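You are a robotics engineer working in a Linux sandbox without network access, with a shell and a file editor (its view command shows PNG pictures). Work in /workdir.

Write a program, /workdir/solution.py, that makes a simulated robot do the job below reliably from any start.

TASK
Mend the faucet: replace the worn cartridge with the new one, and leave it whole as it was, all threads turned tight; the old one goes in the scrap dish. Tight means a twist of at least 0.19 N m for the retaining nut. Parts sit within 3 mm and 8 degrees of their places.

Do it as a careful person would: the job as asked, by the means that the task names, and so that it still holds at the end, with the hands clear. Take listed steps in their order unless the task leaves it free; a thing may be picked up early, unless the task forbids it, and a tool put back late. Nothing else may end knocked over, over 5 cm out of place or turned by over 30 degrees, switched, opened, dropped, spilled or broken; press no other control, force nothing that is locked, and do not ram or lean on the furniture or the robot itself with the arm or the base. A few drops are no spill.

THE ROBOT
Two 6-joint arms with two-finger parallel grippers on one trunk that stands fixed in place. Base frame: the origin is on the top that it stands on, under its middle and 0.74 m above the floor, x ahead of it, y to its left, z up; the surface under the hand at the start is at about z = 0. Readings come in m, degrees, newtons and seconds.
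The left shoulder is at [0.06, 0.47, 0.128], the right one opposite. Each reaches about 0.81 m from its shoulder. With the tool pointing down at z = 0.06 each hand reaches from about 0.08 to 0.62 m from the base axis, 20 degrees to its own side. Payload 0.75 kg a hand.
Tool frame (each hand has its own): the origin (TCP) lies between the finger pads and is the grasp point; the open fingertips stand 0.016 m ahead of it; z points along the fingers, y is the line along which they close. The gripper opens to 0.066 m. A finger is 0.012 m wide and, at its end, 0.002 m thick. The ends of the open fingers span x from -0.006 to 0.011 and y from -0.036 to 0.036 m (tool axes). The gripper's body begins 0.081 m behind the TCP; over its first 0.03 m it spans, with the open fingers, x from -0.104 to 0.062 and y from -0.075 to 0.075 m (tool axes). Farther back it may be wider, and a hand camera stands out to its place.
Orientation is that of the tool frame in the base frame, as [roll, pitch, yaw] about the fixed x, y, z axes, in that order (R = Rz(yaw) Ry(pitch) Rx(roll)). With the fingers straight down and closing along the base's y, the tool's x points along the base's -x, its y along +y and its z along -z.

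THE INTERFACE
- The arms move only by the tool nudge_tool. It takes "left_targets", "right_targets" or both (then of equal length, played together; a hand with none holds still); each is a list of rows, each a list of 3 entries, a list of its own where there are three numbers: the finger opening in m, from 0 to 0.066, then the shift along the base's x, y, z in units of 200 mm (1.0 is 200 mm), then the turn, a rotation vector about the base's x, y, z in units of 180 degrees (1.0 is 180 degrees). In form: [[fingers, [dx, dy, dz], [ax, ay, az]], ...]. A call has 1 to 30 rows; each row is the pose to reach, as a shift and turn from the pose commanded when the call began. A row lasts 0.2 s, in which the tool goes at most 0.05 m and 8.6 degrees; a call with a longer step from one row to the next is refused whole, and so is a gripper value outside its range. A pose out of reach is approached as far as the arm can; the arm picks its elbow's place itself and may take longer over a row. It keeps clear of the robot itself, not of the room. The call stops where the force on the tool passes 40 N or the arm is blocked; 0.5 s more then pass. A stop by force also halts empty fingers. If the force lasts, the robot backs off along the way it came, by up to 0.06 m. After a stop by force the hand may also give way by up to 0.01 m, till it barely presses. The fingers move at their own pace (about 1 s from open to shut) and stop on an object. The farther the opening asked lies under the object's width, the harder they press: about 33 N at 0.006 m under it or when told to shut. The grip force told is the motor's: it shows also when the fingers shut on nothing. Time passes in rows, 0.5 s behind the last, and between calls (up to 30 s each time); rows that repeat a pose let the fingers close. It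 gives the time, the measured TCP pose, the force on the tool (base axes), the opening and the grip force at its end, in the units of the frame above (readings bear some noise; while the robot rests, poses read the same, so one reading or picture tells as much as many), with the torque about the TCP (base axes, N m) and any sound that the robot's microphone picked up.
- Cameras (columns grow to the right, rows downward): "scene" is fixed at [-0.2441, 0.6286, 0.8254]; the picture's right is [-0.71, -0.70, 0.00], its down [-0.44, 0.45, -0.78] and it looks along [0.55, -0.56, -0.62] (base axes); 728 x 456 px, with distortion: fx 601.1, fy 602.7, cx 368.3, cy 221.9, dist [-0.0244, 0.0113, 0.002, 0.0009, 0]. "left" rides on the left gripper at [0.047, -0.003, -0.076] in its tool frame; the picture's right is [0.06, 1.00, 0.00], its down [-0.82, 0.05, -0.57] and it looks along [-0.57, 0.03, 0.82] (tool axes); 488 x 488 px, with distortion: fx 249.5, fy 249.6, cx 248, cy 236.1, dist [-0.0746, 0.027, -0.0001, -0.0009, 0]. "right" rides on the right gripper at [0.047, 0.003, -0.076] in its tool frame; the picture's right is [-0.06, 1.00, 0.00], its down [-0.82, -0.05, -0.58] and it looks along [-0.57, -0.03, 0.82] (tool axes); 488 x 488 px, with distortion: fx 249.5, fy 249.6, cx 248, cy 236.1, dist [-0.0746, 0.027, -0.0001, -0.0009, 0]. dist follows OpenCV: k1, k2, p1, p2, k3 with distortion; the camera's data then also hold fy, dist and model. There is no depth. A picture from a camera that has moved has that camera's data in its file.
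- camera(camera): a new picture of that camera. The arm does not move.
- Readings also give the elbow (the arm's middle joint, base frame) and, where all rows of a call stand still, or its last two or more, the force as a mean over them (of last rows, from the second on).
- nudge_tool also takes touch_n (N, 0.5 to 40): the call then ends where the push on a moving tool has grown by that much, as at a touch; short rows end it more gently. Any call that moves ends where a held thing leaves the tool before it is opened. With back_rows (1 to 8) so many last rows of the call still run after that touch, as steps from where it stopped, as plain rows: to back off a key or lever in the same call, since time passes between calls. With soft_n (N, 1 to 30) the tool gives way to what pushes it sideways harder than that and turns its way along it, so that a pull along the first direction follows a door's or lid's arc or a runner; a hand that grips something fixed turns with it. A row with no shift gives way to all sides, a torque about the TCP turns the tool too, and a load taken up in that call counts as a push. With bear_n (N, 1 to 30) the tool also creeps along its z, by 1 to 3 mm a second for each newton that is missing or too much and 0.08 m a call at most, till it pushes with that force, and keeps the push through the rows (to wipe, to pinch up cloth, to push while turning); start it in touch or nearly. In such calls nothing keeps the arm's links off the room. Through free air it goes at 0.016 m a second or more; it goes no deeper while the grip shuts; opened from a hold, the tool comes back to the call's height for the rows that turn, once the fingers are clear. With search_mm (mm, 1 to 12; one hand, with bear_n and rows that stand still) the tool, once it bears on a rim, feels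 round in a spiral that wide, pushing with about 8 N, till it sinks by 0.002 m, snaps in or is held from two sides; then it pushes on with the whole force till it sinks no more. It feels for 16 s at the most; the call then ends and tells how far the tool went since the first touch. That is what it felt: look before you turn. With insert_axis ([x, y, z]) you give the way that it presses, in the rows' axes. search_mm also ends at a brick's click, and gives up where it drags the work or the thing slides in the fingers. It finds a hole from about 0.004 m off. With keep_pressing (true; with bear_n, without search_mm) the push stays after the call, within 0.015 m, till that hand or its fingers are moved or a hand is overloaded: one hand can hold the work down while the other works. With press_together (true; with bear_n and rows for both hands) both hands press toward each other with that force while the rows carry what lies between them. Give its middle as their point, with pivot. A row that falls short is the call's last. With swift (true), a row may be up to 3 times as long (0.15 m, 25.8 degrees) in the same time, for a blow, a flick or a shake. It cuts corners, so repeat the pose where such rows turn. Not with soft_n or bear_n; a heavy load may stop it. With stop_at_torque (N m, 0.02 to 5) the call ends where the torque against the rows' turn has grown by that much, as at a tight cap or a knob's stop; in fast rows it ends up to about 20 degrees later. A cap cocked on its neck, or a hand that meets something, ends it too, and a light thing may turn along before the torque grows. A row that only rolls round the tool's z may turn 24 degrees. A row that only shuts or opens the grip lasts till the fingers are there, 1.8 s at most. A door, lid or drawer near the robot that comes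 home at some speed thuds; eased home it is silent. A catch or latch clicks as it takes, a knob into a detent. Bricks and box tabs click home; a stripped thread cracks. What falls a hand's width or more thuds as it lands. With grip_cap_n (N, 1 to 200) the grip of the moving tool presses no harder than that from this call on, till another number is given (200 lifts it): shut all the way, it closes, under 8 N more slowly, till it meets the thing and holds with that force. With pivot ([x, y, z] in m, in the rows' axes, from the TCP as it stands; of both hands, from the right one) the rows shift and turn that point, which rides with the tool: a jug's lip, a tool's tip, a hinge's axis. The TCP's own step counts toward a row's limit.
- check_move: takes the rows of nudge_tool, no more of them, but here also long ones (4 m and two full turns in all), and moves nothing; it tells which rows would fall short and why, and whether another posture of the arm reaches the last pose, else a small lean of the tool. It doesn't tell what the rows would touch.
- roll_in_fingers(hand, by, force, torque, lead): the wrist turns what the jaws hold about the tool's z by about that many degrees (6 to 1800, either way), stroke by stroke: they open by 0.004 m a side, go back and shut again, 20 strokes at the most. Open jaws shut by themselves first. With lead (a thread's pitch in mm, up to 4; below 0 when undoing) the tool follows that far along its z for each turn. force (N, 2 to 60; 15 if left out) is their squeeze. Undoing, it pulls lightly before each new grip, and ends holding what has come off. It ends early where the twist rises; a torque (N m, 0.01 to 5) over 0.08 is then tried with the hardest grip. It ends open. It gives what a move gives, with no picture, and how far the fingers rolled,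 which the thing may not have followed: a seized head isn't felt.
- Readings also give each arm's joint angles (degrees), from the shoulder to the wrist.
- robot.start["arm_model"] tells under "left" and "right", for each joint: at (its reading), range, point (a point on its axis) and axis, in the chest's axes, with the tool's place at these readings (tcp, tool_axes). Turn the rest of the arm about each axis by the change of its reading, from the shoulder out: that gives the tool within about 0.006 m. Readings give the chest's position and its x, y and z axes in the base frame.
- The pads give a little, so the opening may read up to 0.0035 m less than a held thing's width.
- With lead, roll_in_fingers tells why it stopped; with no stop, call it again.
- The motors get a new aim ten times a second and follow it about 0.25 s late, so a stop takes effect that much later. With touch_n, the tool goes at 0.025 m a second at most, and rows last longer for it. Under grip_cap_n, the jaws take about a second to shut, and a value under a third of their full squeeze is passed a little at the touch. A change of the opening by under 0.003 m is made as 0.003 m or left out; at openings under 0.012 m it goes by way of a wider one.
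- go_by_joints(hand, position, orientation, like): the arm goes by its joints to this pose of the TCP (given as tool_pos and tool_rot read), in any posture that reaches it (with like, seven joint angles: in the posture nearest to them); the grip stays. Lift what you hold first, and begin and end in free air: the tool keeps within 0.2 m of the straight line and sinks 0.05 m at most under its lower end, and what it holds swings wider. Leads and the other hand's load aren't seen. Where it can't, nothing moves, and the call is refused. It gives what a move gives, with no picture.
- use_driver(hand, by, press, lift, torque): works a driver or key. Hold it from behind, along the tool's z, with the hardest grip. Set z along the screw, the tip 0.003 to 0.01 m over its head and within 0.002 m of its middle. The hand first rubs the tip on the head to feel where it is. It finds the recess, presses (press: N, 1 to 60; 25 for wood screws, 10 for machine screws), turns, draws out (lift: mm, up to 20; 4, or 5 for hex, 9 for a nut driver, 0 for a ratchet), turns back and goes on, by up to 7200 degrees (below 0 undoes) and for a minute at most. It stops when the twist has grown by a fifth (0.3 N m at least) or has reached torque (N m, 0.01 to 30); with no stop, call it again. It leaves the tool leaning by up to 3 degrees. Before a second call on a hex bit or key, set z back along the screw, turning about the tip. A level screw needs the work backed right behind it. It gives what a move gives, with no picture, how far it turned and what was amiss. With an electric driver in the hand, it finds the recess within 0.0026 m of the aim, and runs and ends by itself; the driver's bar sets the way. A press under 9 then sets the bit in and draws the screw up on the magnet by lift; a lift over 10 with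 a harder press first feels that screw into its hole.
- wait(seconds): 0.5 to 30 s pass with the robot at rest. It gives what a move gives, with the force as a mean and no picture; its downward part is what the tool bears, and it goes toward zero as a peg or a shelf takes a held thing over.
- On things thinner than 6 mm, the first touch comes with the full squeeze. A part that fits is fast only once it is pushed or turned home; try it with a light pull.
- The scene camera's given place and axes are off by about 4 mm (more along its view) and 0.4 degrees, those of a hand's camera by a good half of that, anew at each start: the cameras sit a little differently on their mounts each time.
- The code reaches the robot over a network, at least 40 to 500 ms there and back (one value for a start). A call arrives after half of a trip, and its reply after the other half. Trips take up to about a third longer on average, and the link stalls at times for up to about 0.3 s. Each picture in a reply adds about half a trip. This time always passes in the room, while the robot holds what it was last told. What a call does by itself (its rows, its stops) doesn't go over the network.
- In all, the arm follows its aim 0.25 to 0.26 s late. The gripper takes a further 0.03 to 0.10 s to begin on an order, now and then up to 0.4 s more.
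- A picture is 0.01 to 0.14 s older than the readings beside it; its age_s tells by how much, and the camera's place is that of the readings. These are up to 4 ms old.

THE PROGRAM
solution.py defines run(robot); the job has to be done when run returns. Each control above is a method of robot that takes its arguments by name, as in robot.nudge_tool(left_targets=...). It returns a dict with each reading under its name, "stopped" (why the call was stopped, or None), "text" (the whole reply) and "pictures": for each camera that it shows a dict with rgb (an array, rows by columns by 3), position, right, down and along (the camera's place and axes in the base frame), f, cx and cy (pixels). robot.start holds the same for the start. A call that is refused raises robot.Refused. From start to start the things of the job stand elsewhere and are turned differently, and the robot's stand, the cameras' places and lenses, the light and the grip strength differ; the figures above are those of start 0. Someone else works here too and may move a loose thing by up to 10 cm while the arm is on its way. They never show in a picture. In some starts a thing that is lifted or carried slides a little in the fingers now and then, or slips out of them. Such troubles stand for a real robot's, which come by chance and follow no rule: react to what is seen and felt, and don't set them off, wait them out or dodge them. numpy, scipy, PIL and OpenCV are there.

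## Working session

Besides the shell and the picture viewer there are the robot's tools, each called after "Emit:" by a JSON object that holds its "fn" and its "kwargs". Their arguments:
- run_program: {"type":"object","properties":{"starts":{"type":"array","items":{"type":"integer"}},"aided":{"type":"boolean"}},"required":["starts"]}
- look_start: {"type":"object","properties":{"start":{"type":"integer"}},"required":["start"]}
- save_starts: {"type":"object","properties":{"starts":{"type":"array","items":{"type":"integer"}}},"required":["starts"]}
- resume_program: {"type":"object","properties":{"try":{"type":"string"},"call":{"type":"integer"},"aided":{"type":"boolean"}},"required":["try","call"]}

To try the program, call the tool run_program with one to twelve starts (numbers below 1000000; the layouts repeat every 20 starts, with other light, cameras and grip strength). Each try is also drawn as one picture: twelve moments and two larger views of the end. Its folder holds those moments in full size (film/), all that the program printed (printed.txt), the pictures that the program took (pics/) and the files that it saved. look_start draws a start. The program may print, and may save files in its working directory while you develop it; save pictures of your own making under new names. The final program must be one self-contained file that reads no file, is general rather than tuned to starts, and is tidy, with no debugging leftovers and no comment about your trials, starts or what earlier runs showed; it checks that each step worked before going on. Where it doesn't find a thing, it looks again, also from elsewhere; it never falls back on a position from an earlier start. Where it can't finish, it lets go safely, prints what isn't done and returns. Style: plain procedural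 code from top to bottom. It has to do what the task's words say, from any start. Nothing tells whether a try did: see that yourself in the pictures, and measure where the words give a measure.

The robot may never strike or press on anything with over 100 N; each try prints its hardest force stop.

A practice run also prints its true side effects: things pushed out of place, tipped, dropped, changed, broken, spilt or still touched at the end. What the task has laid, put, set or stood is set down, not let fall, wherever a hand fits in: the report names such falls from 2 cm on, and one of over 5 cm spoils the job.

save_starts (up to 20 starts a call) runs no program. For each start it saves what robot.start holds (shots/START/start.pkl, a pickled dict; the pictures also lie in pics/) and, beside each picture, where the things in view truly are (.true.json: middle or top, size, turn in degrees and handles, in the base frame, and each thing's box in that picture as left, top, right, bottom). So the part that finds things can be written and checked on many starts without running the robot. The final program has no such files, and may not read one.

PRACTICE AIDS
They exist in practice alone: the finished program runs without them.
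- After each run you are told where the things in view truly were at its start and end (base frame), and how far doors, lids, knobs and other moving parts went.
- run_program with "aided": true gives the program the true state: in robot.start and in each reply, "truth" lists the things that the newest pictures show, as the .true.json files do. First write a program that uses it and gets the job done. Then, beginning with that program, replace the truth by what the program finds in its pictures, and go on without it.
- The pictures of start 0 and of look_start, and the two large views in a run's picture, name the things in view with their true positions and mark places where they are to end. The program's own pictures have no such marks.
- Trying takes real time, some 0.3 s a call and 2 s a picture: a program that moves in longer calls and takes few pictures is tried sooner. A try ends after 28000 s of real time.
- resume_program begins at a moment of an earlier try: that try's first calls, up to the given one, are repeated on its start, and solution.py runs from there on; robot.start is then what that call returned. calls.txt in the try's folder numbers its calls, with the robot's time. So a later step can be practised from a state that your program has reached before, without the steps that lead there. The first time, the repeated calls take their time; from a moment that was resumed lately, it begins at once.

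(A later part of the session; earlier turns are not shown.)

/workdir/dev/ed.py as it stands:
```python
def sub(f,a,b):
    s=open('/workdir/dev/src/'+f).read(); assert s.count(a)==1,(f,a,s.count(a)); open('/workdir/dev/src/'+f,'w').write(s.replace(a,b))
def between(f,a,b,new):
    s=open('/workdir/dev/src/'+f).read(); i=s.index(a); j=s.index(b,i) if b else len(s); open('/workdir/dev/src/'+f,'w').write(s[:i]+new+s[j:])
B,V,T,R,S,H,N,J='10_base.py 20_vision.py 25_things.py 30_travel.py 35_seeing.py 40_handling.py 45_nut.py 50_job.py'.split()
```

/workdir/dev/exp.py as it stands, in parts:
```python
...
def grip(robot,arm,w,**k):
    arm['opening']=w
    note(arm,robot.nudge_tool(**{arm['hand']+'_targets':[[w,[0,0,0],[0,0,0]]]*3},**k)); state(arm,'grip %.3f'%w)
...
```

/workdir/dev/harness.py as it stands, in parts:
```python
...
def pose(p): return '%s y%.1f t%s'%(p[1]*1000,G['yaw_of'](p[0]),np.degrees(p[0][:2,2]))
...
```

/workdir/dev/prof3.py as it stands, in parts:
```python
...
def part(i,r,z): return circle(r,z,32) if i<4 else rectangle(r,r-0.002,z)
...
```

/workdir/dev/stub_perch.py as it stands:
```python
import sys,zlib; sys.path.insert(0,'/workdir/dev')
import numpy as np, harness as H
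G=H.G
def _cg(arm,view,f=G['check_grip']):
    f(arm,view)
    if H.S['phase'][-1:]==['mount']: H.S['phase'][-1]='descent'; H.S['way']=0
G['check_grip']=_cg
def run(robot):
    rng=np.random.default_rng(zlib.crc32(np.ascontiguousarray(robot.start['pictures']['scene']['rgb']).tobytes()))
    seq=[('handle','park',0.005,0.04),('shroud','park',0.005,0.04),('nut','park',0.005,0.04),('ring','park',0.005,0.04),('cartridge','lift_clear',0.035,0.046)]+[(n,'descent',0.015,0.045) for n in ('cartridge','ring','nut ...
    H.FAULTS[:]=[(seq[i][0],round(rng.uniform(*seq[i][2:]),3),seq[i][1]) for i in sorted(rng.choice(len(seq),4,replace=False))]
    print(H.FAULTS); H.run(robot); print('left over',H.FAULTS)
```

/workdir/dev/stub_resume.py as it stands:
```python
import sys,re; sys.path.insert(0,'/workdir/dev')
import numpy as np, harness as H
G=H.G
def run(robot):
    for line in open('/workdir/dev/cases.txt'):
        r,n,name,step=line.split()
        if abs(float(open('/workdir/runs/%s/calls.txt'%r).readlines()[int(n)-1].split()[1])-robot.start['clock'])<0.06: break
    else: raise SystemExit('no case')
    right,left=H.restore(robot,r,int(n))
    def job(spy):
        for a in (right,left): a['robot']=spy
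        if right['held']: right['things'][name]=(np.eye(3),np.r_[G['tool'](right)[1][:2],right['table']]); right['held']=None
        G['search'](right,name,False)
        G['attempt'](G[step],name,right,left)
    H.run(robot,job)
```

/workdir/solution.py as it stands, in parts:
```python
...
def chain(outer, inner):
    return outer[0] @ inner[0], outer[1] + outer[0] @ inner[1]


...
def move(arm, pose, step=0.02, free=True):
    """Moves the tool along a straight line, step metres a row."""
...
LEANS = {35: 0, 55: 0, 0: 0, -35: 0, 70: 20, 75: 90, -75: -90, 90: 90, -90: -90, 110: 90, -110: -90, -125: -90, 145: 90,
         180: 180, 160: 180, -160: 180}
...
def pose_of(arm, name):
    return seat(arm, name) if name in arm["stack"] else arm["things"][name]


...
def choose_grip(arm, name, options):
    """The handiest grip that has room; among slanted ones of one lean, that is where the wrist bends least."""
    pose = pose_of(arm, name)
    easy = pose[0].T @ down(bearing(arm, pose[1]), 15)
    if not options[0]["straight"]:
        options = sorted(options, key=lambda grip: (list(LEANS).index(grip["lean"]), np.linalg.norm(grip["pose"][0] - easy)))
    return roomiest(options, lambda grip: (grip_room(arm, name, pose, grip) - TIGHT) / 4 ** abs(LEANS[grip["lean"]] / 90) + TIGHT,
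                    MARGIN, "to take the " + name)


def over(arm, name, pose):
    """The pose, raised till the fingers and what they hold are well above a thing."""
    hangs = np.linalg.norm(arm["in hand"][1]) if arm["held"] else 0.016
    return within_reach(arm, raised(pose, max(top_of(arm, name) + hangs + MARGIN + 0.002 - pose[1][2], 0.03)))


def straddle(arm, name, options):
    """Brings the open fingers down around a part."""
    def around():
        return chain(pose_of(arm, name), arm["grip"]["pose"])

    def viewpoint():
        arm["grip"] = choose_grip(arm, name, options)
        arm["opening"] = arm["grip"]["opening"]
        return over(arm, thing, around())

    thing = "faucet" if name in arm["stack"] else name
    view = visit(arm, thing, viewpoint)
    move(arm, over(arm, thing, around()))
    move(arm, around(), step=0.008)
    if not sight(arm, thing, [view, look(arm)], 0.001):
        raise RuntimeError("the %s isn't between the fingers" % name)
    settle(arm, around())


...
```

View /workdir/v/a.png

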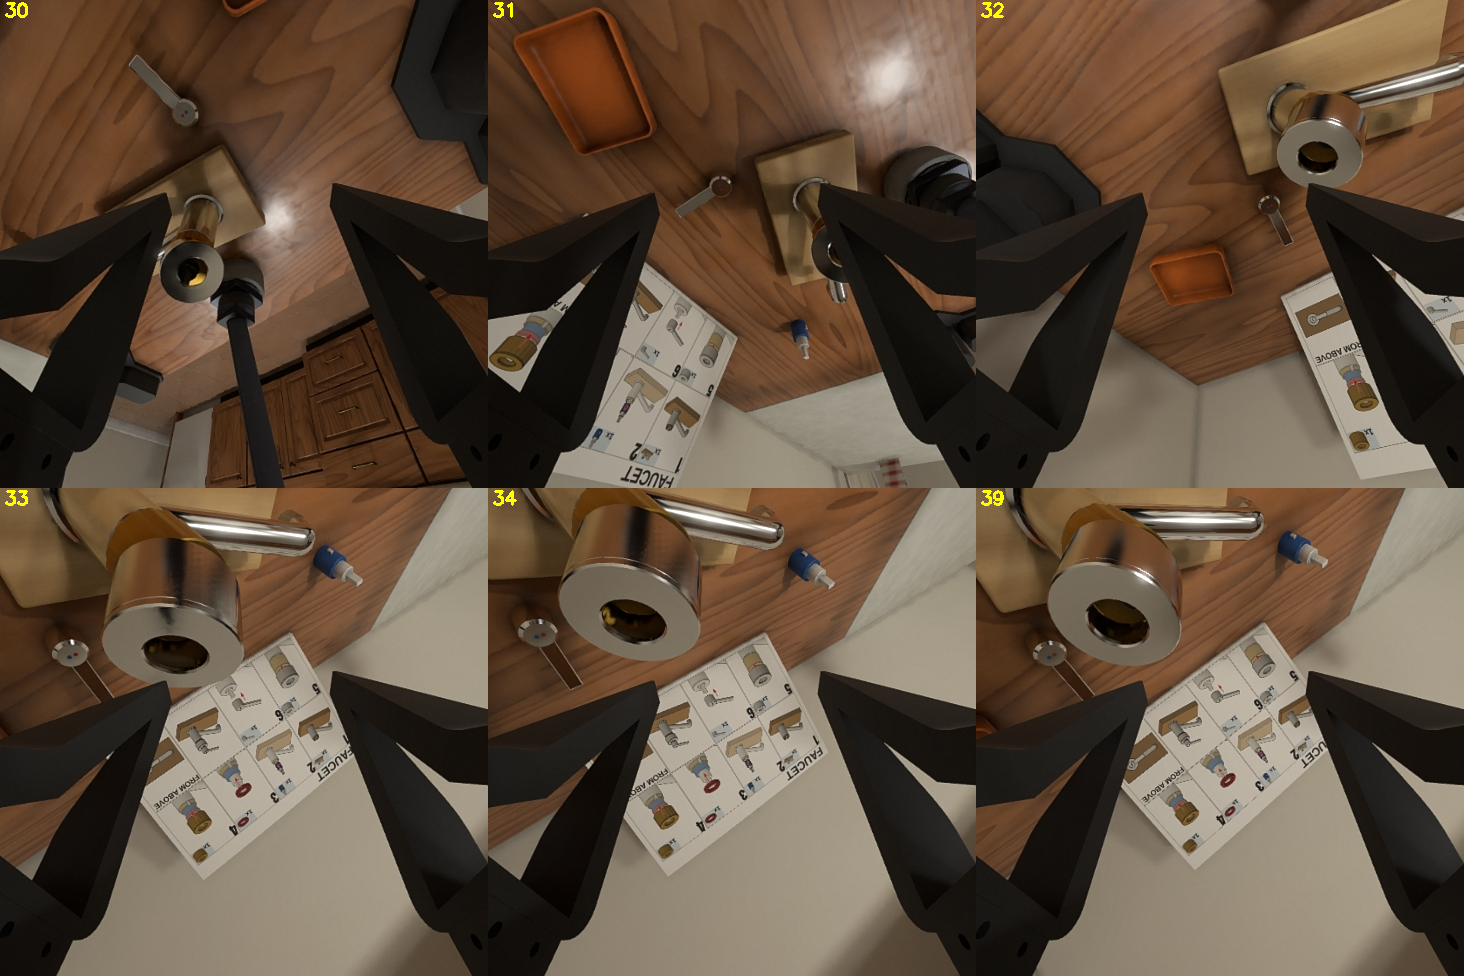

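```bash
cd /workdir/dev; cat > e74.py <<'E'
from ed import *
sub(H,'''    """The handiest grip that has room; among slanted ones of one lean, that is where the wrist bends least."""
''','''    """The handiest grip that has room; among slanted ones, that is a level one, and of one lean the one that bends the wrist least."""
''')
sub(H,'''        options = sorted(options, key=lambda grip: (list(LEANS).index(grip["lean"]), np.linalg.norm(grip["pose"][0] - easy)))
''','''        options = sorted(options, key=lambda grip: (abs(pose[0][2] @ grip["pose"][0][:, 1]) > 0.18, list(LEANS).index(grip["lean"]),
                                                    np.linalg.norm(grip["pose"][0] - easy)))
''')
sub(H,'''    """Brings the open fingers down around a part."""
    def around():
        return chain(pose_of(arm, name), arm["grip"]["pose"])
''','''    """Brings the open fingers down around a part, along their own faces."""
    def around():
        return chain(pose_of(arm, name), arm["grip"]["pose"])

    def above():
        (rot, pos), goal = over(arm, thing, around()), around()
        return rot, pos - goal[0][:, 1] * (goal[0][:, 1] @ (pos - goal[1]))
''')
sub(H,'''        return over(arm, thing, around())

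    thing''','''        return above()

    thing''')
sub(H,"    move(arm, over(arm, thing, around()))\n","    move(arm, above())\n")
E
PYTHONPATH=. python e74.py; awk 'length>140' src/*.py; echo "071_start186 80 shroud take_off" > cases.txt; cp stub_resume.py ../solution.py
```

```text
(no output)
```

Emit:
{"fn": "resume_program", "kwargs": {"try": "071_start186", "call": 80, "aided": true}}

```text
start 186: the program ran to its end; ended at 222 s after 59 calls; force stops 0; side effects: none; picture: runs/072_start186/film.png
truly, at the start (base frame, m): faucet body middle [0.164, -0.033, 0.065], turned -105.0 degrees; new cartridge middle [0.307, 0.22, 0.042], turned -75.0 degrees; chrome shroud middle [0.151, -0.081, 0.143], turned -105.0 degrees; faucet handle middle [0.158, -0.053, 0.189], turned -105.0 degrees; worn cartridge middle [0.151, -0.081, 0.147], turned -105.0 degrees; scrap dish top [0.312, -0.345, 0.004], turned -109.0 degrees; scrap dish middle [0.312, -0.345, 0.014], turned -109.0 degrees
truly, at the end (base frame, m): faucet body middle [0.164, -0.033, 0.065], turned -105.0 degrees; new cartridge middle [0.307, 0.22, 0.042], turned -75.0 degrees; chrome shroud middle [0.095, -0.239, 0.017], turned -165.0 degrees; retaining nut middle [0.151, -0.081, 0.14], turned -105.0 degrees; faucet handle middle [0.283, -0.163, 0.019], turned 177.0 degrees; worn cartridge middle [0.151, -0.081, 0.147], turned -105.0 degrees; scrap dish top [0.312, -0.345, 0.004], turned -109.0 degrees; scrap dish middle [0.312, -0.345, 0.014], turned -109.0 degrees
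calls 139 real 91 s
```

```bash
cd /workdir; awk '/handle slipped/{f=1} /nut slipped/{f=0} f' runs/071_start184/log.txt | grep -v "scan#\|fit#\|travel" | cut -c1-170 | head -60; cp dev/stub_perch.py solution.py
```

```text
  60  !! Mishap: the handle slipped in the fingers.
  60  free_hand() right
  62   fingers(0.066) -> 0.0655 [184.3 -65.7 240.1] y-137.4 t[-0.4 -1.2] F[-0.3 -3.  -0.1] Mz 0.10 w 65.5
  63  search(handle) right
  71  rake(handle) right
  72   fingers(0) -> 0 [138.7 -43.4 280.7] y152.9 t[-1.1  0.3] F[-2.  -8.1 -5.4] Mz 0.00 w 0.0
  75     SIGHT handle  1 True 0.82
  78   settle([ 370.2 -117.1   61.9] y90.0 t[0. 0.]) ->  [ 370.1 -117.    60.7] y90.2 t[-0.1 -0.4] F[-1.7 -2.2  1. ] Mz 0.00 w 0.0
  81       T faucet handle [0.386, -0.137, 0.014] 117.0 170 [-0.012, 0.041]
  81   lower([ 370.2 -117.1   41.9] y90.0 t[0. 0.], 0.003) -> 0.006395 [ 372.2 -114.9   48.3] y90.1 t[0.7 0.4] F[2.2 4.2 8.3] Mz 0.00 w 0.0
  82       T faucet handle [0.356, -0.15, 0.02] 92.0 107 [-0.006, 0.045]
  83       T faucet handle [0.346, -0.154, 0.012] 93.0 84 [-0.011, 0.035]
  83   lift_clear(handle) ->  [ 324.4 -115.1  105.8] y90.2 t[-0.4 -0.1] F[ 0.2  0.4 -4.7] Mz 0.07 w 0.0
  84   fingers(0.066) -> 0.0661 [ 324.6 -114.4  108. ] y90.2 t[-0.3 -0. ] F[ 2.   1.5 -3.9] Mz -0.04 w 66.1
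  84   search(handle) right
  93    search(handle) right
 115  fetch(handle) left
 115   pick(handle) left
 118      SIGHT handle  1 False 0.26
 118    search(handle) left
 126     search(handle) left
 147  !! Mishap: there is no room to take the handle.
 147  free_hand() left
 149   fingers(0.066) -> 0.0661 [338.3 270.9 249.4] y80.0 t[ 2.3 14.8] F[-1.4  1.4 -0.9] Mz 0.02 w 66.1
 150  search(handle) left
 159  rake(handle) right
 160   fingers(0) -> 0 [ 297.3 -421.1  278.9] y179.7 t[-0.3  0.6] F[ 0.3 -0.6  0. ] Mz 0.04 w 0.0
 163     SIGHT handle  1 False 0.20
 163   search(handle) right
 171    search(handle) right
 194     SIGHT handle  1 True 0.57
 201   settle([ 344.5 -123.6   63.7] y120.0 t[0. 0.]) ->  [ 345.4 -123.6   63.4] y120.2 t[ 0.2 -0.2] F[1.9 1.4 0.2] Mz -0.03 w 0.0
 205       T faucet handle [0.344, -0.156, 0.012] 96.0 84 [-0.011, 0.035]
 205   lower([ 344.5 -123.6   43.7] y120.0 t[0. 0.], 0.003) -> -0.003514 [ 344.7 -122.3   40.2] y120.0 t[-0.2  0.2] F[1.1 2.  3.1] Mz 0.02 w 0.0
 206       T faucet handle [0.316, -0.179, 0.012] 128.0 84 [-0.011, 0.035]
 207   lift_clear(handle) ->  [ 301.5 -148.8   91.5] y120.0 t[0.1 0.2] F[-0.5  0.5 -5.3] Mz -0.01 w 0.0
 208   fingers(0.066) -> 0.0661 [ 301.7 -147.9   94.1] y120.0 t[0.2 0.4] F[ 2.4  4.3 -2.5] Mz -0.05 w 66.1
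 208   search(handle) right
 217  fetch(handle) right
 217   pick(handle) right
 220      SIGHT handle  1 True 0.79
 223      SIGHT handle  2 True 0.54
 225    settle([ 280.5 -165.1   25.7] y-140.1 t[-10.6  -8.9]) ->  [ 281.  -165.    25.5] y-140.4 t[-10.8  -9.1] F[ 3.   3.2 -3.9] Mz 0.05 w 54.9
 226        T faucet handle [0.315, -0.176, 0.016] 130.0 85 [-0.003, 0.034]
 226    fingers(0) -> 0.0283 [ 280.3 -166.1   26.8] y-140.4 t[-11.   -9.4] F[-0.3 -0.6  0. ] Mz 0.00 w 28.3
 228    lift_clear() ->  [ 280.3 -165.6   54.4] y-140.6 t[-11.2  -9.6] F[ 0.2  0.  -7.1] Mz 0.09 w 28.3
 228   set_down([ 280.  -140.     8.1] y129.2 t[16.7 10.2]) right
 235    lower([ 276.6 -141.8   17.8] y-150.3 t[36.9 22.9], 0.003) -> 0.002093 [ 277.7 -141.    19.9] y-150.9 t[37.3 23.2] F[-2.7 -5.  11.8] Mz -0.01 w 28.3
 237        T faucet handle [0.316, -0.163, 0.011] 123.0 35 [-0.03, 0.053]
 237    fingers(0.055) -> 0.0553 [ 277.6 -141.    20.5] y-150.8 t[37.4 23.1] F[ 0.7  3.3 -3.2] Mz 0.13 w 55.3
 238        T faucet handle [0.312, -0.167, 0.011] 125.0 33 [-0.03, 0.052]
 239    lift_clear(handle) ->  [ 256.6 -156.3   85.9] y-151.2 t[37.7 22.8] F[ 0.  -0.4 -4.5] Mz 0.18 w 55.3
 239   search(handle) right
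 247  fetch(handle) right
 247   pick(handle) right
 250      SIGHT handle  1 True 1.19
 253      SIGHT handle  2 True 0.93
 256    settle([ 289.7 -147.3   29. ] y133.8 t[ -3.7 -14.4]) ->  [ 289.9 -147.6   28.4] y133.7 t[ -4.1 -14.7] F[-0.2  0.5 -1.7] Mz 0.00 w 55.3
 257    fingers(0) -> 0.0283 [ 290.4 -147.8   28.4] y133.8 t[ -4.  -14.7] F[3.3 4.8 0.7] Mz 0.01 w 28.3
 259    lift_clear() ->  [ 289.9 -149.    55.4] y133.9 t[ -4.2 -15.1] F[ 0.3  0.5 -6.2] Mz -0.09 w 28.0
```

Emit:
{"fn": "run_program", "kwargs": {"starts": [190,191,192,193,194,195], "aided": true}}

```text
start 190: the program ran to its end; ended at 1286 s after 610 calls; force stops 0; side effects: none; picture: runs/073_start190/film.png
truly, at the start (base frame, m): faucet body middle [0.214, -0.06, 0.065], turned -58.0 degrees; new cartridge middle [0.244, 0.16, 0.042], turned -89.0 degrees; chrome shroud middle [0.241, -0.103, 0.143], turned -58.0 degrees; faucet handle middle [0.225, -0.078, 0.189], turned -58.0 degrees; scrap dish top [0.261, -0.351, 0.004], turned -94.0 degrees; scrap dish middle [0.261, -0.351, 0.014], turned -94.0 degrees
truly, at the end (base frame, m): faucet body middle [0.214, -0.06, 0.065], turned -58.0 degrees; new cartridge middle [0.24, -0.103, 0.147], turned -58.0 degrees; pressure ring middle [0.24, -0.103, 0.149], turned -58.0 degrees; chrome shroud middle [0.241, -0.102, 0.143], turned -69.0 degrees; faucet handle middle [0.226, -0.078, 0.189], turned -58.0 degrees; worn cartridge middle [0.262, -0.351, 0.046], turned -150.0 degrees; scrap dish top [0.261, -0.351, 0.004], turned -94.0 degrees; scrap dish middle [0.261, -0.351, 0.014], turned -94.0 degrees; faucet leaflet middle [0.485, -0.092, 0.133], turned -97.0 degrees
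[('handle', 0.009, 'park'), ('cartridge', 0.042, 'lift_clear'), ('shroud', 0.022, 'descent'), ('handle', 0.024, 'descent')]
Mishap: the handle slipped in the fingers.
Mishap: the cartridge slipped in the fingers.
Mishap: the shroud slipped in the fingers.
The faucet is mended.
calls 610 real 1376 s
left over [('handle', 0.024, 'descent')]

start 191: the program ran to its end; ended at 1027 s after 495 calls; force stops 0; side effects: none; picture: runs/073_start191/film.png
truly, at the start (base frame, m): faucet body middle [0.207, -0.074, 0.065], turned -49.0 degrees; new cartridge middle [0.283, 0.156, 0.042], turned -77.0 degrees; chrome shroud middle [0.24, -0.112, 0.143], turned -49.0 degrees; faucet handle middle [0.221, -0.09, 0.189], turned -49.0 degrees; scrap dish top [0.29, -0.37, 0.004], turned -73.0 degrees; scrap dish middle [0.29, -0.37, 0.014], turned -73.0 degrees; faucet leaflet middle [0.499, -0.075, 0.133], turned -88.0 degrees
truly, at the end (base frame, m): faucet body middle [0.207, -0.075, 0.065], turned -49.0 degrees; new cartridge middle [0.283, 0.156, 0.042], turned -77.0 degrees; pressure ring middle [0.313, -0.253, 0.004], turned 130.0 degrees; chrome shroud middle [0.458, -0.384, 0.017], turned 133.0 degrees; retaining nut middle [0.177, -0.279, 0.017], turned -17.0 degrees; faucet handle middle [0.107, -0.207, 0.019], turned 13.0 degrees; worn cartridge middle [0.058, -0.133, 0.017], turned 114.0 degrees; scrap dish top [0.29, -0.37, 0.004], turned -73.0 degrees; faucet leaflet middle [0.499, -0.075, 0.133], turned -88.0 degrees; scrap dish middle [0.29, -0.37, 0.014], turned -73.0 degrees
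[('nut', 0.008, 'park'), ('ring', 0.013, 'park'), ('nut', 0.028, 'descent'), ('handle', 0.023, 'descent')]
Mishap: the nut slipped in the fingers.
Mishap: the ring slipped in the fingers.
Mishap: the cartridge slipped in the fingers.
Mishap: there is no room to take the cartridge.
Mishap: a place is out of the left arm's reach.
Mishap: a place is out of the left arm's reach.
Mishap: a place is out of the left arm's reach.
Mishap: a place is out of the left arm's reach.
Mishap: a place is out of the left arm's reach.
Stopped, because the tries with the cartridge keep failing. Not done: put the worn cartridge in the dish, put the cartridge on, put the ring on, put the nut on, put the shroud on, put the handle on.
The left hand stays where it is, because a place is out of the left arm's reach.
calls 495 real 1286 s
left over [('nut', 0.028, 'descent'), ('handle', 0.023, 'descent')]

start 192: the program ran to its end; ended at 1521 s after 781 calls; force stops 0; side effects: none; picture: runs/073_start192/film.png
truly, at the start (base frame, m): faucet body middle [0.264, -0.057, 0.065], turned -47.0 degrees; new cartridge middle [0.382, 0.235, 0.042], turned -98.0 degrees; chrome shroud middle [0.298, -0.094, 0.143], turned -47.0 degrees; faucet handle middle [0.278, -0.073, 0.189], turned -47.0 degrees; worn cartridge middle [0.298, -0.094, 0.147], turned -47.0 degrees; scrap dish top [0.365, -0.339, 0.004], turned -61.0 degrees; scrap dish middle [0.365, -0.339, 0.014], turned -61.0 degrees
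truly, at the end (base frame, m): faucet body middle [0.264, -0.057, 0.065], turned -47.0 degrees; new cartridge middle [0.298, -0.094, 0.147], turned 133.0 degrees; chrome shroud middle [0.297, -0.095, 0.143], turned -54.0 degrees; faucet handle middle [0.278, -0.073, 0.189], turned -47.0 degrees; worn cartridge middle [0.368, -0.341, 0.046], turned -157.0 degrees; scrap dish top [0.366, -0.34, 0.004], turned -61.0 degrees; scrap dish middle [0.366, -0.34, 0.014], turned -61.0 degrees
[('nut', 0.037, 'park'), ('ring', 0.005, 'park'), ('nut', 0.029, 'descent'), ('shroud', 0.029, 'descent')]
Mishap: the nut slipped in the fingers.
Mishap: the right hand finds no free way.
Mishap: the ring slipped in the fingers.
Mishap: the cartridge slipped in the fingers.
Mishap: the nut slipped in the fingers.
Mishap: the nut slipped in the fingers.
Mishap: the shroud slipped in the fingers.
The faucet is mended.
calls 781 real 1544 s
left over []

start 193: the program ran to its end; ended at 1883 s after 886 calls; force stops 0; side effects: none; picture: runs/073_start193/film.png
truly, at the start (base frame, m): faucet body middle [0.173, 0.032, 0.065], turned -71.0 degrees; new cartridge middle [0.265, 0.231, 0.042], turned -61.0 degrees; chrome shroud middle [0.189, -0.016, 0.143], turned -71.0 degrees; faucet handle middle [0.18, 0.012, 0.189], turned -71.0 degrees; scrap dish top [0.266, -0.305, 0.004], turned -109.0 degrees; faucet leaflet middle [0.496, -0.04, 0.133], turned -93.0 degrees; scrap dish middle [0.266, -0.305, 0.014], turned -109.0 degrees
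truly, at the end (base frame, m): faucet body middle [0.172, 0.024, 0.065], turned -73.0 degrees; new cartridge middle [0.187, -0.024, 0.147], turned -73.0 degrees; chrome shroud middle [0.186, -0.024, 0.143], turned -72.0 degrees; faucet handle middle [0.178, 0.004, 0.189], turned -72.0 degrees; worn cartridge middle [0.271, -0.304, 0.046], turned -143.0 degrees; scrap dish top [0.266, -0.305, 0.004], turned -109.0 degrees; scrap dish middle [0.266, -0.305, 0.014], turned -109.0 degrees
[('handle', 0.019, 'park'), ('nut', 0.035, 'park'), ('nut', 0.039, 'descent'), ('handle', 0.027, 'descent')]
Mishap: the handle slipped in the fingers.
Mishap: the fingers slide on the nut.
Mishap: the nut slipped in the fingers.
Mishap: the nut slipped in the fingers.
Mishap: the handle slipped in the fingers.
The faucet is mended.
calls 886 real 2239 s
left over []

start 194: the program ran to its end; ended at 981 s after 421 calls; force stops 0; side effects: none; picture: runs/073_start194/film.png
truly, at the start (base frame, m): faucet body middle [0.232, -0.071, 0.065], turned -74.0 degrees; new cartridge middle [0.355, 0.231, 0.042], turned -110.0 degrees; chrome shroud middle [0.246, -0.119, 0.143], turned -74.0 degrees; faucet handle middle [0.238, -0.091, 0.189], turned -74.0 degrees; worn cartridge middle [0.246, -0.119, 0.147], turned -74.0 degrees; scrap dish top [0.4, -0.312, 0.004], turned -73.0 degrees; scrap dish middle [0.4, -0.312, 0.014], turned -73.0 degrees
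truly, at the end (base frame, m): faucet body middle [0.232, -0.071, 0.065], turned -74.0 degrees; new cartridge middle [0.355, 0.231, 0.042], turned -110.0 degrees; chrome shroud middle [0.246, -0.119, 0.143], turned -74.0 degrees; faucet handle middle [0.424, -0.02, 0.01], turned -108.0 degrees; worn cartridge middle [0.246, -0.119, 0.147], turned -74.0 degrees; scrap dish top [0.4, -0.312, 0.004], turned -73.0 degrees; scrap dish middle [0.4, -0.312, 0.014], turned -73.0 degrees
[('handle', 0.03, 'park'), ('nut', 0.033, 'park'), ('ring', 0.031, 'descent'), ('shroud', 0.043, 'descent')]
Mishap: the handle slipped in the fingers.
Mishap: the handle doesn't stand where it was put.
Mishap: there is no room to take the handle.
Stopped, because the tries with the handle keep failing. Not done: take the handle off, take the shroud off, take the nut off, take the ring off, put the worn cartridge in the dish, put the cartridge on, put the ring on, put the nut on, put the shroud on, put the handle on.
calls 421 real 1225 s
left over [('nut', 0.033, 'park'), ('ring', 0.031, 'descent'), ('shroud', 0.043, 'descent')]

start 195: the program ran to its end; ended at 949 s after 547 calls; force stops 0; side effects: none; picture: runs/073_start195/film.png
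truly, at the start (base frame, m): faucet body middle [0.145, -0.081, 0.065], turned -96.0 degrees; new cartridge middle [0.172, 0.2, 0.042], turned -95.0 degrees; chrome shroud middle [0.14, -0.131, 0.143], turned -96.0 degrees; faucet handle middle [0.143, -0.102, 0.189], turned -96.0 degrees; worn cartridge middle [0.14, -0.131, 0.147], turned -96.0 degrees; scrap dish top [0.199, -0.302, 0.004], turned -109.0 degrees; scrap dish middle [0.199, -0.302, 0.014], turned -109.0 degrees; faucet leaflet middle [0.396, -0.037, 0.133], turned -87.0 degrees
truly, at the end (base frame, m): faucet body middle [0.145, -0.082, 0.065], turned -96.0 degrees; new cartridge middle [0.14, -0.131, 0.147], turned -96.0 degrees; chrome shroud middle [0.14, -0.131, 0.143], turned -96.0 degrees; faucet handle middle [0.143, -0.103, 0.189], turned -97.0 degrees; worn cartridge middle [0.206, -0.288, 0.046], turned -129.0 degrees; scrap dish top [0.199, -0.302, 0.004], turned -109.0 degrees; scrap dish middle [0.199, -0.302, 0.014], turned -109.0 degrees; faucet leaflet middle [0.396, -0.037, 0.133], turned -87.0 degrees
[('shroud', 0.024, 'park'), ('ring', 0.009, 'park'), ('nut', 0.016, 'descent'), ('handle', 0.01, 'descent')]
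Mishap: the shroud slipped in the fingers.
Mishap: the ring slipped in the fingers.
Mishap: the nut slipped in the fingers.
The faucet is mended.
calls 547 real 987 s
left over [('handle', 0.01, 'descent')]
```

```bash
cd /workdir; cat dev/src/*.py > solution.py; awk '/cartridge slipped/{f=1} f' runs/073_start191/log.txt | grep -v "scan#\|fit#" | cut -c1-170 | grep -v "travel(\[ *[0-9]*\. " | head -70; grep -B8 "cartridge slipped" runs/073_start191/log.txt | cut -c1-170
```

```text
 276  !! Mishap: the cartridge slipped in the fingers.
 276  free_hand() right
 278   fingers(0.066) -> 0.066 [ 289.5 -198.2  256.2] y-85.1 t[-0.4 -0.6] F[-2.  -1.1 -1.4] Mz -0.04 w 66.0
 279  search(cartridge) right
 280       T pressure ring [0.313, -0.253, 0.004] 130.0 0 [0.0, 0.008]
 282   travel([ 315.1 -242.2  280. ] y-60.3 t[0. 0.]) ->  [ 315.4 -240.8  280.2] y-60.5 t[0.4 0.1] F[7.7 8.1 5.2] Mz -0.08 w 66.0
 284   travel([ 251.8 -230.7  280. ] y-140.3 t[0. 0.]) ->  [ 252.1 -229.9  279.9] y-139.9 t[-1.2  0.3] F[6.3 6.  5.2] Mz 0.07 w 66.0
 286   travel([ 258.4 -160.3  280. ] y129.7 t[0. 0.]) ->  [ 257.4 -161.2  280. ] y129.7 t[-0.7  1.6] F[-4.2 -7.9 -5.5] Mz 0.10 w 66.0
 287  rake(cartridge) right
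 288   fingers(0) -> 0 [ 256.9 -158.5  281.3] y129.8 t[-1.   1.7] F[-3.1 -4.1 -1. ] Mz -0.09 w 0.0
 290   travel([ 285.2 -223.6  100.8] y135.0 t[0. 0.]) ->  [ 287.  -222.1  100.5] y134.8 t[-0.4  0.3] F[-0.5  0.   4. ] Mz -0.04 w 0.0
 291     SIGHT cartridge  1 True 0.93
 292   travel([ 285.3 -223.6  100.8] y135.0 t[0. 0.]) ->  [ 286.5 -222.5  100.4] y134.8 t[-0.3  0.3] F[ 6.1  5.8 -0.7] Mz -0.09 w 0.0
 295   settle([ 285.3 -223.6   70.8] y135.0 t[0. 0.]) ->  [ 284.8 -224.    70.3] y135.5 t[-0.2 -0.2] F[-0.7 -0.8 -1.8] Mz -0.13 w 0.0
 299       T worn cartridge [0.276, -0.233, 0.017] 131.0 90 [-0.009, 0.043]
 299   lower([ 285.3 -223.6   50.8] y135.0 t[0. 0.], 0.003) -> 0.001277 [ 286.4 -222.    52. ] y135.2 t[0.3 0.2] F[ 1.   0.1 14.8] Mz 0.10 w 0.0
 300       T worn cartridge [0.314, -0.194, 0.017] 131.0 90 [-0.009, 0.043]
 301   lift_clear(cartridge) ->  [ 324.2 -181.7  143.2] y135.8 t[0.9 0.8] F[ 0.2 -0.7 -6.1] Mz -0.01 w 0.0
 302   fingers(0.066) -> 0.0655 [ 324.9 -182.1  143.6] y135.8 t[1.1 0.7] F[ 1.3 -0.1 -4.9] Mz 0.08 w 65.5
 302   search(cartridge) right
 305    travel([ 332.5 -246.   280. ] y-62.9 t[0. 0.]) ->  [ 332.2 -245.3  278.9] y-63.3 t[ 1.3 -1.4] F[7.4 7.3 5.5] Mz -0.07 w 65.5
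 307    travel([ 269.9 -231.6  280. ] y-142.9 t[0. 0.]) ->  [ 269.9 -231.3  279.1] y-142.8 t[-0.4 -0.9] F[7.5 6.4 5.3] Mz 0.07 w 65.5
 309    travel([ 279.6 -161.6  280. ] y127.1 t[0. 0.]) ->  [ 278.3 -162.   280.4] y127.1 t[-0.6  0.9] F[-5.5 -9.7 -6.8] Mz 0.11 w 65.5
 310  rake(cartridge) right
 311   fingers(0) -> 0 [ 279.  -159.3  281.6] y127.1 t[-0.2  1.4] F[-1.2 -1.7 -0.2] Mz 0.01 w 0.0
 313   travel([ 322.3 -173.3  100.8] y-105.0 t[0. 0.]) ->  [ 325.7 -170.3  102.8] y-104.8 t[ 0.5 -0.4] F[1.5 1.7 4.4] Mz -0.04 w 0.0
 314     SIGHT cartridge  1 True 1.07
 315   travel([ 322.3 -173.9  100.8] y-105.0 t[0. 0.]) ->  [ 323.4 -172.   100.8] y-104.8 t[ 0.1 -0.3] F[ 5.2  7.1 -1.2] Mz -0.03 w 0.0
 319   settle([ 322.3 -173.9   70.8] y-105.0 t[0. 0.]) ->  [ 322.5 -174.    69.3] y-105.5 t[-0.3  0. ] F[ 6.8  8.  -2.2] Mz -0.02 w 0.0
 323   lower([ 322.3 -173.9   50.8] y-105.0 t[0. 0.], 0.003) -> 0.001224 [ 323.3 -172.4   52. ] y-105.1 t[0.4 0.7] F[0.9 1.6 9.9] Mz 0.01 w 0.0
 324       T worn cartridge [0.362, -0.198, 0.017] 131.0 90 [-0.009, 0.043]
 325   lift_clear(cartridge) ->  [ 369.6 -177.   141.1] y-104.8 t[1.2 1.5] F[-0.5  0.4 -6.1] Mz 0.00 w 0.0
 326   fingers(0.066) -> 0.066 [ 370.1 -176.5  144.2] y-104.7 t[1.4 1.7] F[-1.7 -1.6 -4.3] Mz -0.03 w 66.0
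 326   search(cartridge) right
 329    travel([ 372.3 -208.8  280. ] y-63.4 t[0. 0.]) ->  [ 372.1 -208.7  278. ] y-63.3 t[ 0.5 -0. ] F[10.1  9.3  6.5] Mz -0.06 w 66.0
 331    travel([ 309.7 -193.9  280. ] y-143.4 t[0. 0.]) ->  [ 309.8 -192.7  279.1] y-142.8 t[-0.8 -0.1] F[8.7 7.9 5.2] Mz 0.07 w 66.0
 333    travel([ 320.1 -123.9  280. ] y126.6 t[0. 0.]) ->  [ 318.6 -124.7  281.8] y126.9 t[-0.5  1.6] F[ -7.8 -10.9  -7.8] Mz 0.05 w 66.0
 334  fetch(cartridge) right
 334   pick(cartridge) right
 337      SIGHT cartridge  1 True 0.96
 340      SIGHT cartridge  2 True 0.86
 343    settle([ 353.  -205.9   26.2] y-139.0 t[11.2  9.7]) ->  [ 353.6 -205.9   26.5] y-139.2 t[11.5  9.9] F[ 0.  -0.5 -1.1] Mz 0.03 w 55.0
 344    fingers(0) -> 0.0225 [ 353.8 -205.7   26.7] y-139.2 t[11.6  9.9] F[ 0.7 -0.3 -0.2] Mz 0.05 w 22.5
 346    lift_clear() ->  [ 351.6 -206.2   80.7] y-138.9 t[11.1  9.9] F[-0.5  0.  -6.5] Mz -0.06 w 22.5
 346   set_down([ 100.  -120.    20.8] y113.5 t[-52.5 -22.8]) right
 353    lower([  47.  -142.9   27. ] y-156.7 t[14.  6.], 0.003) -> -0.002532 [  46.5 -139.5   24.5] y-156.9 t[13.5  6.7] F[0.1 1.6 7.7] Mz -0.02 w 22.5
 355    fingers(0.055) -> 0.0545 [  45.6 -138.6   24.2] y-157.0 t[13.   6.9] F[-0.6 -0.5 -1.8] Mz -0.08 w 54.5
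 356    lift_clear(cartridge) ->  [  45.3 -139.8  142.1] y-156.8 t[12.8  7.1] F[ 0.4 -1.2 -6.3] Mz 0.11 w 54.5
 356  fetch(cartridge) right
 356   pick(cartridge) right
 357    travel([  42.7 -141.2  142.8] y-156.6 t[43.  18.7]) ->  [  39.3 -140.3  144. ] y-158.9 t[42.3 19.3] F[0.3 2.1 3.6] Mz 0.10 w 54.5
 358      SIGHT cartridge  1 False 0.31
 358    search(cartridge) right
 362     travel([ 144.3 -138.7  280. ] y-26.4 t[0. 0.]) ->  [ 146.9 -139.6  279.5] y-25.7 t[ 1.4 -0.2] F[-2.5 -8.9 -6.8] Mz -0.03 w 54.5
 364     travel([  85.4 -164.5  280. ] y-106.4 t[0. 0.]) ->  [  86.4 -163.8  280.5] y-105.7 t[-0.2 -0.8] F[0.9 9.6 4.7] Mz 0.07 w 54.5
 366     travel([  51.5 -102.4  280. ] y163.6 t[0. 0.]) ->  [  51.6 -103.2  280.7] y164.0 t[-1.   0.3] F[ 0.7 -9.  -6.8] Mz 0.13 w 54.5
 367     search(cartridge) right
 387  !! Mishap: there is no room to take the cartridge.
 387  free_hand() right
 389   fingers(0.066) -> 0.0655 [ 339.7 -271.9  250.8] y-80.1 t[  2.7 -15.3] F[-4.1 -4.4 -2.8] Mz 0.06 w 65.5
 390  search(cartridge) right
 393   travel([227.6 -92.1 280. ] y-13.5 t[0. 0.]) ->  [226.  -94.3 282.7] y-13.2 t[0.5 0.7] F[ -4.2 -10.4  -7.8] Mz -0.11 w 65.5
 395   travel([115.4 -76.4 280. ] y-93.5 t[0. 0.]) ->  [115.2 -78.  282. ] y-93.3 t[-0.6 -1. ] F[2.3 8.6 3.6] Mz 0.07 w 65.5
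 397   travel([129.1 -77.3 280. ] y176.5 t[0. 0.]) ->  [130.9 -78.1 281.3] y176.4 t[-1.5 -0. ] F[ 1.7 10.7  4.7] Mz 0.08 w 65.5
 398   search(cartridge) right
 420  search(cartridge) left
 443  fetch(cartridge) left
 443   pick(cartridge) left
 445    travel([169.8 266.8 140.6] y84.0 t[-2.5  4.5]) ->  [169.6 266.7 140.7] y83.6 t[-2.6  4.8] F[ 1.3 -0.4  3.5] Mz -0.01 w 55.0
 446      SIGHT cartridge  1 False 0.32
 271    settle([ 242.9 -110.8  187.5] y-48.4 t[0. 0.]) ->  [ 242.9 -110.8  190.2] y-48.5 t[0.3 0.2] F[ 0.5 -0.2  0.6] Mz 0.03 w 39.6
 272    fingers(0) -> 0.0071 [ 242.7 -111.1  190.1] y-48.5 t[0.3 0.1] F[ 0.2 -1.3 -0.3] Mz -0.02 w 7.1
 273      fit#112 v[65] 128 0.33 [ 242.3 -110.6  107.1] y-48.5 t[0. 0.] d [-0.6  0.3 -0.5] -0.0
 274        H worn cartridge below TCP 42.6 tilt 0 z 0.148 w 7.1 
 274    lift_clear() ->  [ 242.  -111.4  233.6] y-48.5 t[ 0.2 -0.4] F[-2.9 -8.4 -6.8] Mz -0.02 w 7.1
 276       T worn cartridge [0.273, -0.231, 0.018] 131.0 90 [-0.007, 0.042]
 276       STOP stopped in row 6 (right hand): the held thing left the tool; the commanded pose is now the measured one
 276       HEARD thud
 276  !! Mishap: the cartridge slipped in the fingers.
```

```bash
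cd /workdir; awk '/handle slipped/{f=1} f' runs/073_start194/log.txt | grep -v "scan#\|fit#\|travel" | cut -c1-170 | head -120
```

```text
  55  !! Mishap: the handle slipped in the fingers.
  55  free_hand() right
  57   fingers(0.066) -> 0.066 [ 203.2 -138.6  230.6] y-36.4 t[-0.6 -0.4] F[-0.5  0.5 -0.7] Mz 0.11 w 66.0
  58  search(handle) right
  66  rake(handle) right
  67   fingers(0) -> 0 [ 159.1 -111.1  280.8] y146.4 t[-0.3  0.2] F[-1.3 -3.8 -2.3] Mz 0.02 w 0.0
  72     SIGHT handle  1 True 1.07
  77   settle([106.4 -41.1  58.8] y-0.0 t[ 0.  16.9]) ->  [106.6 -41.7  58.2] y-0.1 t[ 0.3 16.5] F[ 0.4 -2.1 -1.6] Mz 0.05 w 0.0
  80       T faucet handle [0.088, -0.01, 0.014] -67.0 173 [-0.011, 0.039]
  80   lower([106.4 -41.1  38.8] y-0.0 t[ 0.  16.9], 0.003) -> 0.006603 [106.4 -39.3  45.4] y0.1 t[ 0.1 17.4] F[-2.1 -2.7 10.2] Mz -0.08 w 0.0
  81       T faucet handle [0.082, -0.01, 0.014] -69.0 173 [-0.011, 0.038]
  82   lift_clear(handle) ->  [107.6 -84.6 106. ] y-0.5 t[ 0.5 16.9] F[ 1.7 -0.1 -4.9] Mz 0.07 w 0.0
  83   fingers(0.066) -> 0.066 [106.7 -83.8 108.1] y-0.4 t[ 0.2 17.4] F[ 0.2  3.8 -3.1] Mz -0.07 w 66.0
  83   search(handle) right
  93  fetch(handle) right
  93   pick(handle) right
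  96      SIGHT handle  1 True 1.01
  99      SIGHT handle  2 True 0.97
 100    settle([103.5 -43.4  22. ] y109.7 t[-12.9  36.1]) ->  [103.5 -42.8  21.9] y110.1 t[-13.2  36. ] F[-2.  -6.  -0.8] Mz -0.06 w 55.0
 101        T faucet handle [0.081, -0.014, 0.014] -62.0 173 [-0.011, 0.039]
 101    fingers(0) -> 0.0255 [102.5 -41.1  23.9] y109.8 t[-13.4  36.1] F[-0.3 -2.3  1.2] Mz 0.03 w 25.5
 103    lift_clear() ->  [103.2 -39.8  51.7] y109.6 t[-13.3  36.2] F[-0.2  0.  -7.5] Mz -0.02 w 25.4
 107       H faucet handle below TCP 27.2 tilt 89 z 0.001 w 25.4 
 108       H faucet handle below TCP 26.1 tilt 82 z -0.005 w 25.0 SLID
 109       H faucet handle below TCP 23.8 tilt 72 z -0.01 w 24.7 SLID
 110       H faucet handle below TCP 19.4 tilt 57 z -0.018 w 25.0 SLID
 111       H faucet handle below TCP 14.5 tilt 43 z -0.025 w 24.8 SLID
 112       H faucet handle below TCP 9.2 tilt 33 z -0.028 w 25.1 SLID
 112   set_down([400.  -40.    0.9] y-68.3 t[0. 0.]) right
 116        H faucet handle below TCP 10.0 tilt 34 z -0.024 w 25.0 SLID
 117    lower([401.8 -44.6  16.3] y-68.3 t[-17.3  43.6], 0.003) -> 0.00603 [401.5 -44.3  22.4] y-67.9 t[-17.5  43.8] F[-7.6 -5.7  4. ] Mz -0.03 w 25.0
 119        T faucet handle [0.38, -0.011, 0.01] -67.0 30 [-0.029, 0.049]
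 119    fingers(0.055) -> 0.055 [400.8 -44.1  23.1] y-67.7 t[-17.9  43.7] F[-2.7 -1.6 -0.8] Mz 0.00 w 55.0
 120    lift_clear(handle) ->  [402.4 -44.1  78.4] y-67.6 t[-17.6  43.7] F[ 1.1  1.4 -5.6] Mz -0.07 w 55.0
 120   search(handle) right
 129  fetch(handle) right
 129   pick(handle) right
 132      SIGHT handle  1 True 1.00
 135      SIGHT handle  2 True 0.85
 139    settle([397.9 -41.8  26.1] y-68.1 t[-4.3  4.4]) ->  [398.  -42.1  24.9] y-68.3 t[-4.6  4.3] F[3.1 4.2 2.3] Mz 0.04 w 55.0
 140    fingers(0) -> 0.0279 [397.5 -42.1  24.9] y-68.4 t[-4.7  4.3] F[-0.5  0.5  1.9] Mz -0.08 w 27.9
 142    lift_clear() ->  [396.9 -43.1  47.1] y-68.7 t[-5.3  3.7] F[ 0.7  1.  -6.2] Mz 0.07 w 27.9
 142   set_down([400.  -40.    0.9] y-69.3 t[0. 0.]) right
 144        H faucet handle below TCP -0.5 tilt 3 z 0.054 w 27.9 
 147    lower([402.3 -43.1  18.3] y-68.3 t[-12.1  30.6], 0.003) -> 0.01011 [402.4 -42.4  28.4] y-68.3 t[-11.6  31.1] F[-3.9 -3.1  2.4] Mz 0.01 w 27.9
 149        T faucet handle [0.385, -0.009, 0.019] -70.0 0 [0.0, 0.039]
 149    fingers(0.055) -> 0.0549 [402.1 -41.9  27.4] y-68.3 t[-11.5  31.4] F[ 6.6  5.8 -0.2] Mz 0.01 w 54.9
 150    lift_clear(handle) ->  [402.  -40.7  76. ] y-68.3 t[-11.6  31.7] F[ 1.8  0.  -5.3] Mz -0.01 w 54.9
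 150   search(handle) right
 158  take_off(handle) right
 158   pick(handle) right
 161      SIGHT handle  1 True 1.04
 164      SIGHT handle  2 True 0.99
 165    settle([402.5 -40.8  21.5] y-72.0 t[0. 0.]) ->  [402.5 -41.   22.2] y-72.4 t[0.1 0.3] F[-7.8 -9.4  0.7] Mz -0.02 w 54.9
 166    fingers(0) -> 0.0283 [402.8 -40.7  22.3] y-72.4 t[0.2 0.3] F[-1.6 -1.9  1. ] Mz -0.02 w 28.3
 168        H faucet handle below TCP 3.7 tilt 1 z 0.02 w 28.3 
 168        MISS 8.7
 168    lift_clear() ->  [402.7 -41.7  43.7] y-72.3 t[-0.2 -0.4] F[ 0.7  0.1 -5.5] Mz 0.06 w 28.3
 168   park() right
 169    set_down([ 400.  -160.     0.9] y163.3 t[0. 0.]) right
 173     lower([ 399.9 -161.    21. ] y162.4 t[ 0.1 -0.3], 0.003) -> 0.01528 [ 401.4 -161.    36.3] y162.0 t[-0.3 -1. ] F[ 5.7  6.4 -1.9] Mz -0.06 w 28.3
 174         T faucet handle [0.422, -0.165, 0.036] 164.0 2 [0.016, 0.057]
 175         T faucet handle [0.423, -0.176, 0.01] 165.0 30 [-0.029, 0.049]
 175     fingers(0.055) -> 0.0554 [ 401.7 -161.4   41.3] y162.0 t[-0.8 -1.5] F[-6.1 -5.4 -0.8] Mz -0.04 w 55.4
 176     lift_clear(handle) ->  [ 403.6 -160.3   77.8] y162.0 t[-1.5 -2.3] F[ 1.8  0.4 -4.2] Mz 0.11 w 55.4
 177     SIGHT handle  1 False 0.42
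 177  !! Mishap: the handle doesn't stand where it was put.
 177  free_hand() right
 179   fingers(0.066) -> 0.066 [ 402.6 -161.3   80.5] y161.9 t[-1.8 -2.6] F[-4.9 -5.8 -1.6] Mz 0.07 w 66.0
 180  search(handle) right
 188  fetch(handle) right
 188   pick(handle) right
 191      SIGHT handle  1 True 1.15
 194      SIGHT handle  2 True 1.07
 199    settle([ 403.6 -173.2   26.3] y164.4 t[ 6.3 -1.5]) ->  [ 404.2 -172.8   29.5] y163.7 t[ 6.2 -1.4] F[-0.8 -0.6 -0.9] Mz 0.06 w 55.0
 200        T faucet handle [0.424, -0.175, 0.01] 162.0 30 [-0.03, 0.049]
 200    fingers(0) -> 0.0293 [ 404.5 -171.5   29.5] y163.6 t[ 6.3 -1. ] F[ 4.6  2.6 -0.2] Mz -0.03 w 29.3
 202    lift_clear() ->  [ 404.8 -169.7   55.8] y163.5 t[ 6.1 -0.8] F[ 1.1  1.1 -6.1] Mz -0.11 w 29.3
 202   set_down([ 420.  -100.     0.9] y-75.2 t[0. 0.]) right
 204        H faucet handle below TCP 3.7 tilt 4 z 0.083 w 29.3 
 207    lower([ 422.  -104.5   22.6] y-74.3 t[-9.  31.5], 0.003) -> 0.009198 [ 423.1 -104.1   31.8] y-74.0 t[-8.3 32. ] F[-5.  -3.4  1.7] Mz 0.08 w 29.3
 208        T faucet handle [0.408, -0.067, 0.026] -76.0 3 [0.006, 0.047]
 209        T faucet handle [0.399, -0.061, 0.01] -76.0 30 [-0.029, 0.049]
 209    fingers(0.055) -> 0.0553 [ 422.7 -104.1   29.9] y-74.4 t[-8.  32.2] F[ 3.3  2.5 -3.3] Mz -0.13 w 55.3
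 210    lift_clear(handle) ->  [ 422.  -103.9   77.3] y-74.5 t[-7.8 32.8] F[ 1.  -0.2 -5.4] Mz 0.03 w 55.3
 210   search(handle) right
 218  fetch(handle) right
 218   pick(handle) right
 221      SIGHT handle  1 True 1.06
 224      SIGHT handle  2 True 0.80
 228    settle([412.8 -92.7  26.1] y-78.2 t[-2.5  7. ]) ->  [413.  -92.7  25.3] y-78.2 t[-2.6  7. ] F[-0.7 -0.3  0.1] Mz 0.10 w 55.3
 229    fingers(0) -> 0.0281 [414.3 -91.3  25.4] y-78.2 t[-2.4  7.6] F[3.8 5.2 0.1] Mz -0.08 w 28.1
 231    lift_clear() ->  [413.5 -91.2  50.3] y-78.5 t[-2.7  7.4] F[ 2.4  2.1 -5.2] Mz 0.07 w 28.1
 231   set_down([ 420.  -100.     0.9] y-73.5 t[0. 0.]) right
 233        H faucet handle below TCP 1.5 tilt 2 z 0.056 w 28.1 
 238    lower([ 421.6 -102.3   19.5] y-74.3 t[-9.1 32.1], 0.003) -> 0.0009453 [ 422.9 -100.3   20.4] y-73.8 t[-8.8 32.8] F[0.5 0.  6. ] Mz 0.03 w 28.1
 240    fingers(0.055) -> 0.0551 [422.7 -98.4  21.8] y-73.7 t[-8.9 33.3] F[ 0.1  1.1 -1. ] Mz 0.00 w 55.1
 241    lift_clear(handle) ->  [421.5 -97.5  76.9] y-73.8 t[-9.3 33.5] F[ 0.   0.4 -5.8] Mz 0.00 w 55.1
 241   search(handle) right
 250  take_off(handle) right
 250   pick(handle) right
 252        T faucet handle [0.428, -0.002, 0.016] -85.0 12 [-0.012, 0.044]
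 253        T faucet handle [0.428, 0.004, 0.012] -86.0 23 [-0.023, 0.047]
 253      SIGHT handle  1 False 0.12
 253    search(handle) right
 254         T faucet handle [0.434, 0.022, 0.019] -82.0 0 [0.0, 0.039]
 262  !! Mishap: there is no room to take the handle.
 262  free_hand() right
 264   fingers(0.066) -> 0.066 [339.9 -94.3 285.6] y125.9 t[-0.2  0.3] F[-6.5 -7.4 -5.8] Mz -0.15 w 66.0
 265  search(handle) right
 285  rake(handle) right
 286   fingers(0) -> 0 [ 339.4 -269.1  249. ] y-79.8 t[  2.9 -14.2] F[5.5 4.6 3.5] Mz 0.06 w 0.0
 290     SIGHT handle  1 False 0.23
 290   search(handle) right
 303     SIGHT handle  1 True 0.89
 308   settle([446.5 -11.5  57.2] y-105.0 t[16.4 -4.4]) ->  [446.2 -11.9  58.3] y-105.3 t[16.3 -4.5] F[ -6.6 -10.7  -2.6] Mz -0.04 w 0.0
 311   lower([446.5 -11.5  37.2] y-105.0 t[16.4 -4.4], 0.003) -> 0.006831 [446.7 -11.3  44. ] y-104.8 t[16.6 -4.2] F[ 8.8 12.3  7.7] Mz 0.08 w 0.0
 312       T faucet handle [0.416, 0.024, 0.012] -91.0 84 [-0.011, 0.035]
 313   lift_clear(handle) ->  [402.3  -0.1  71.9] y-104.9 t[16.2 -4.9] F[-0.6  0.  -4.4] Mz -0.08 w 0.0
 314   fingers(0.066) -> 0.066 [403.1   2.1  75.3] y-104.4 t[16.5 -4.4] F[10.9 17.6  0. ] Mz -0.03 w 66.0
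```

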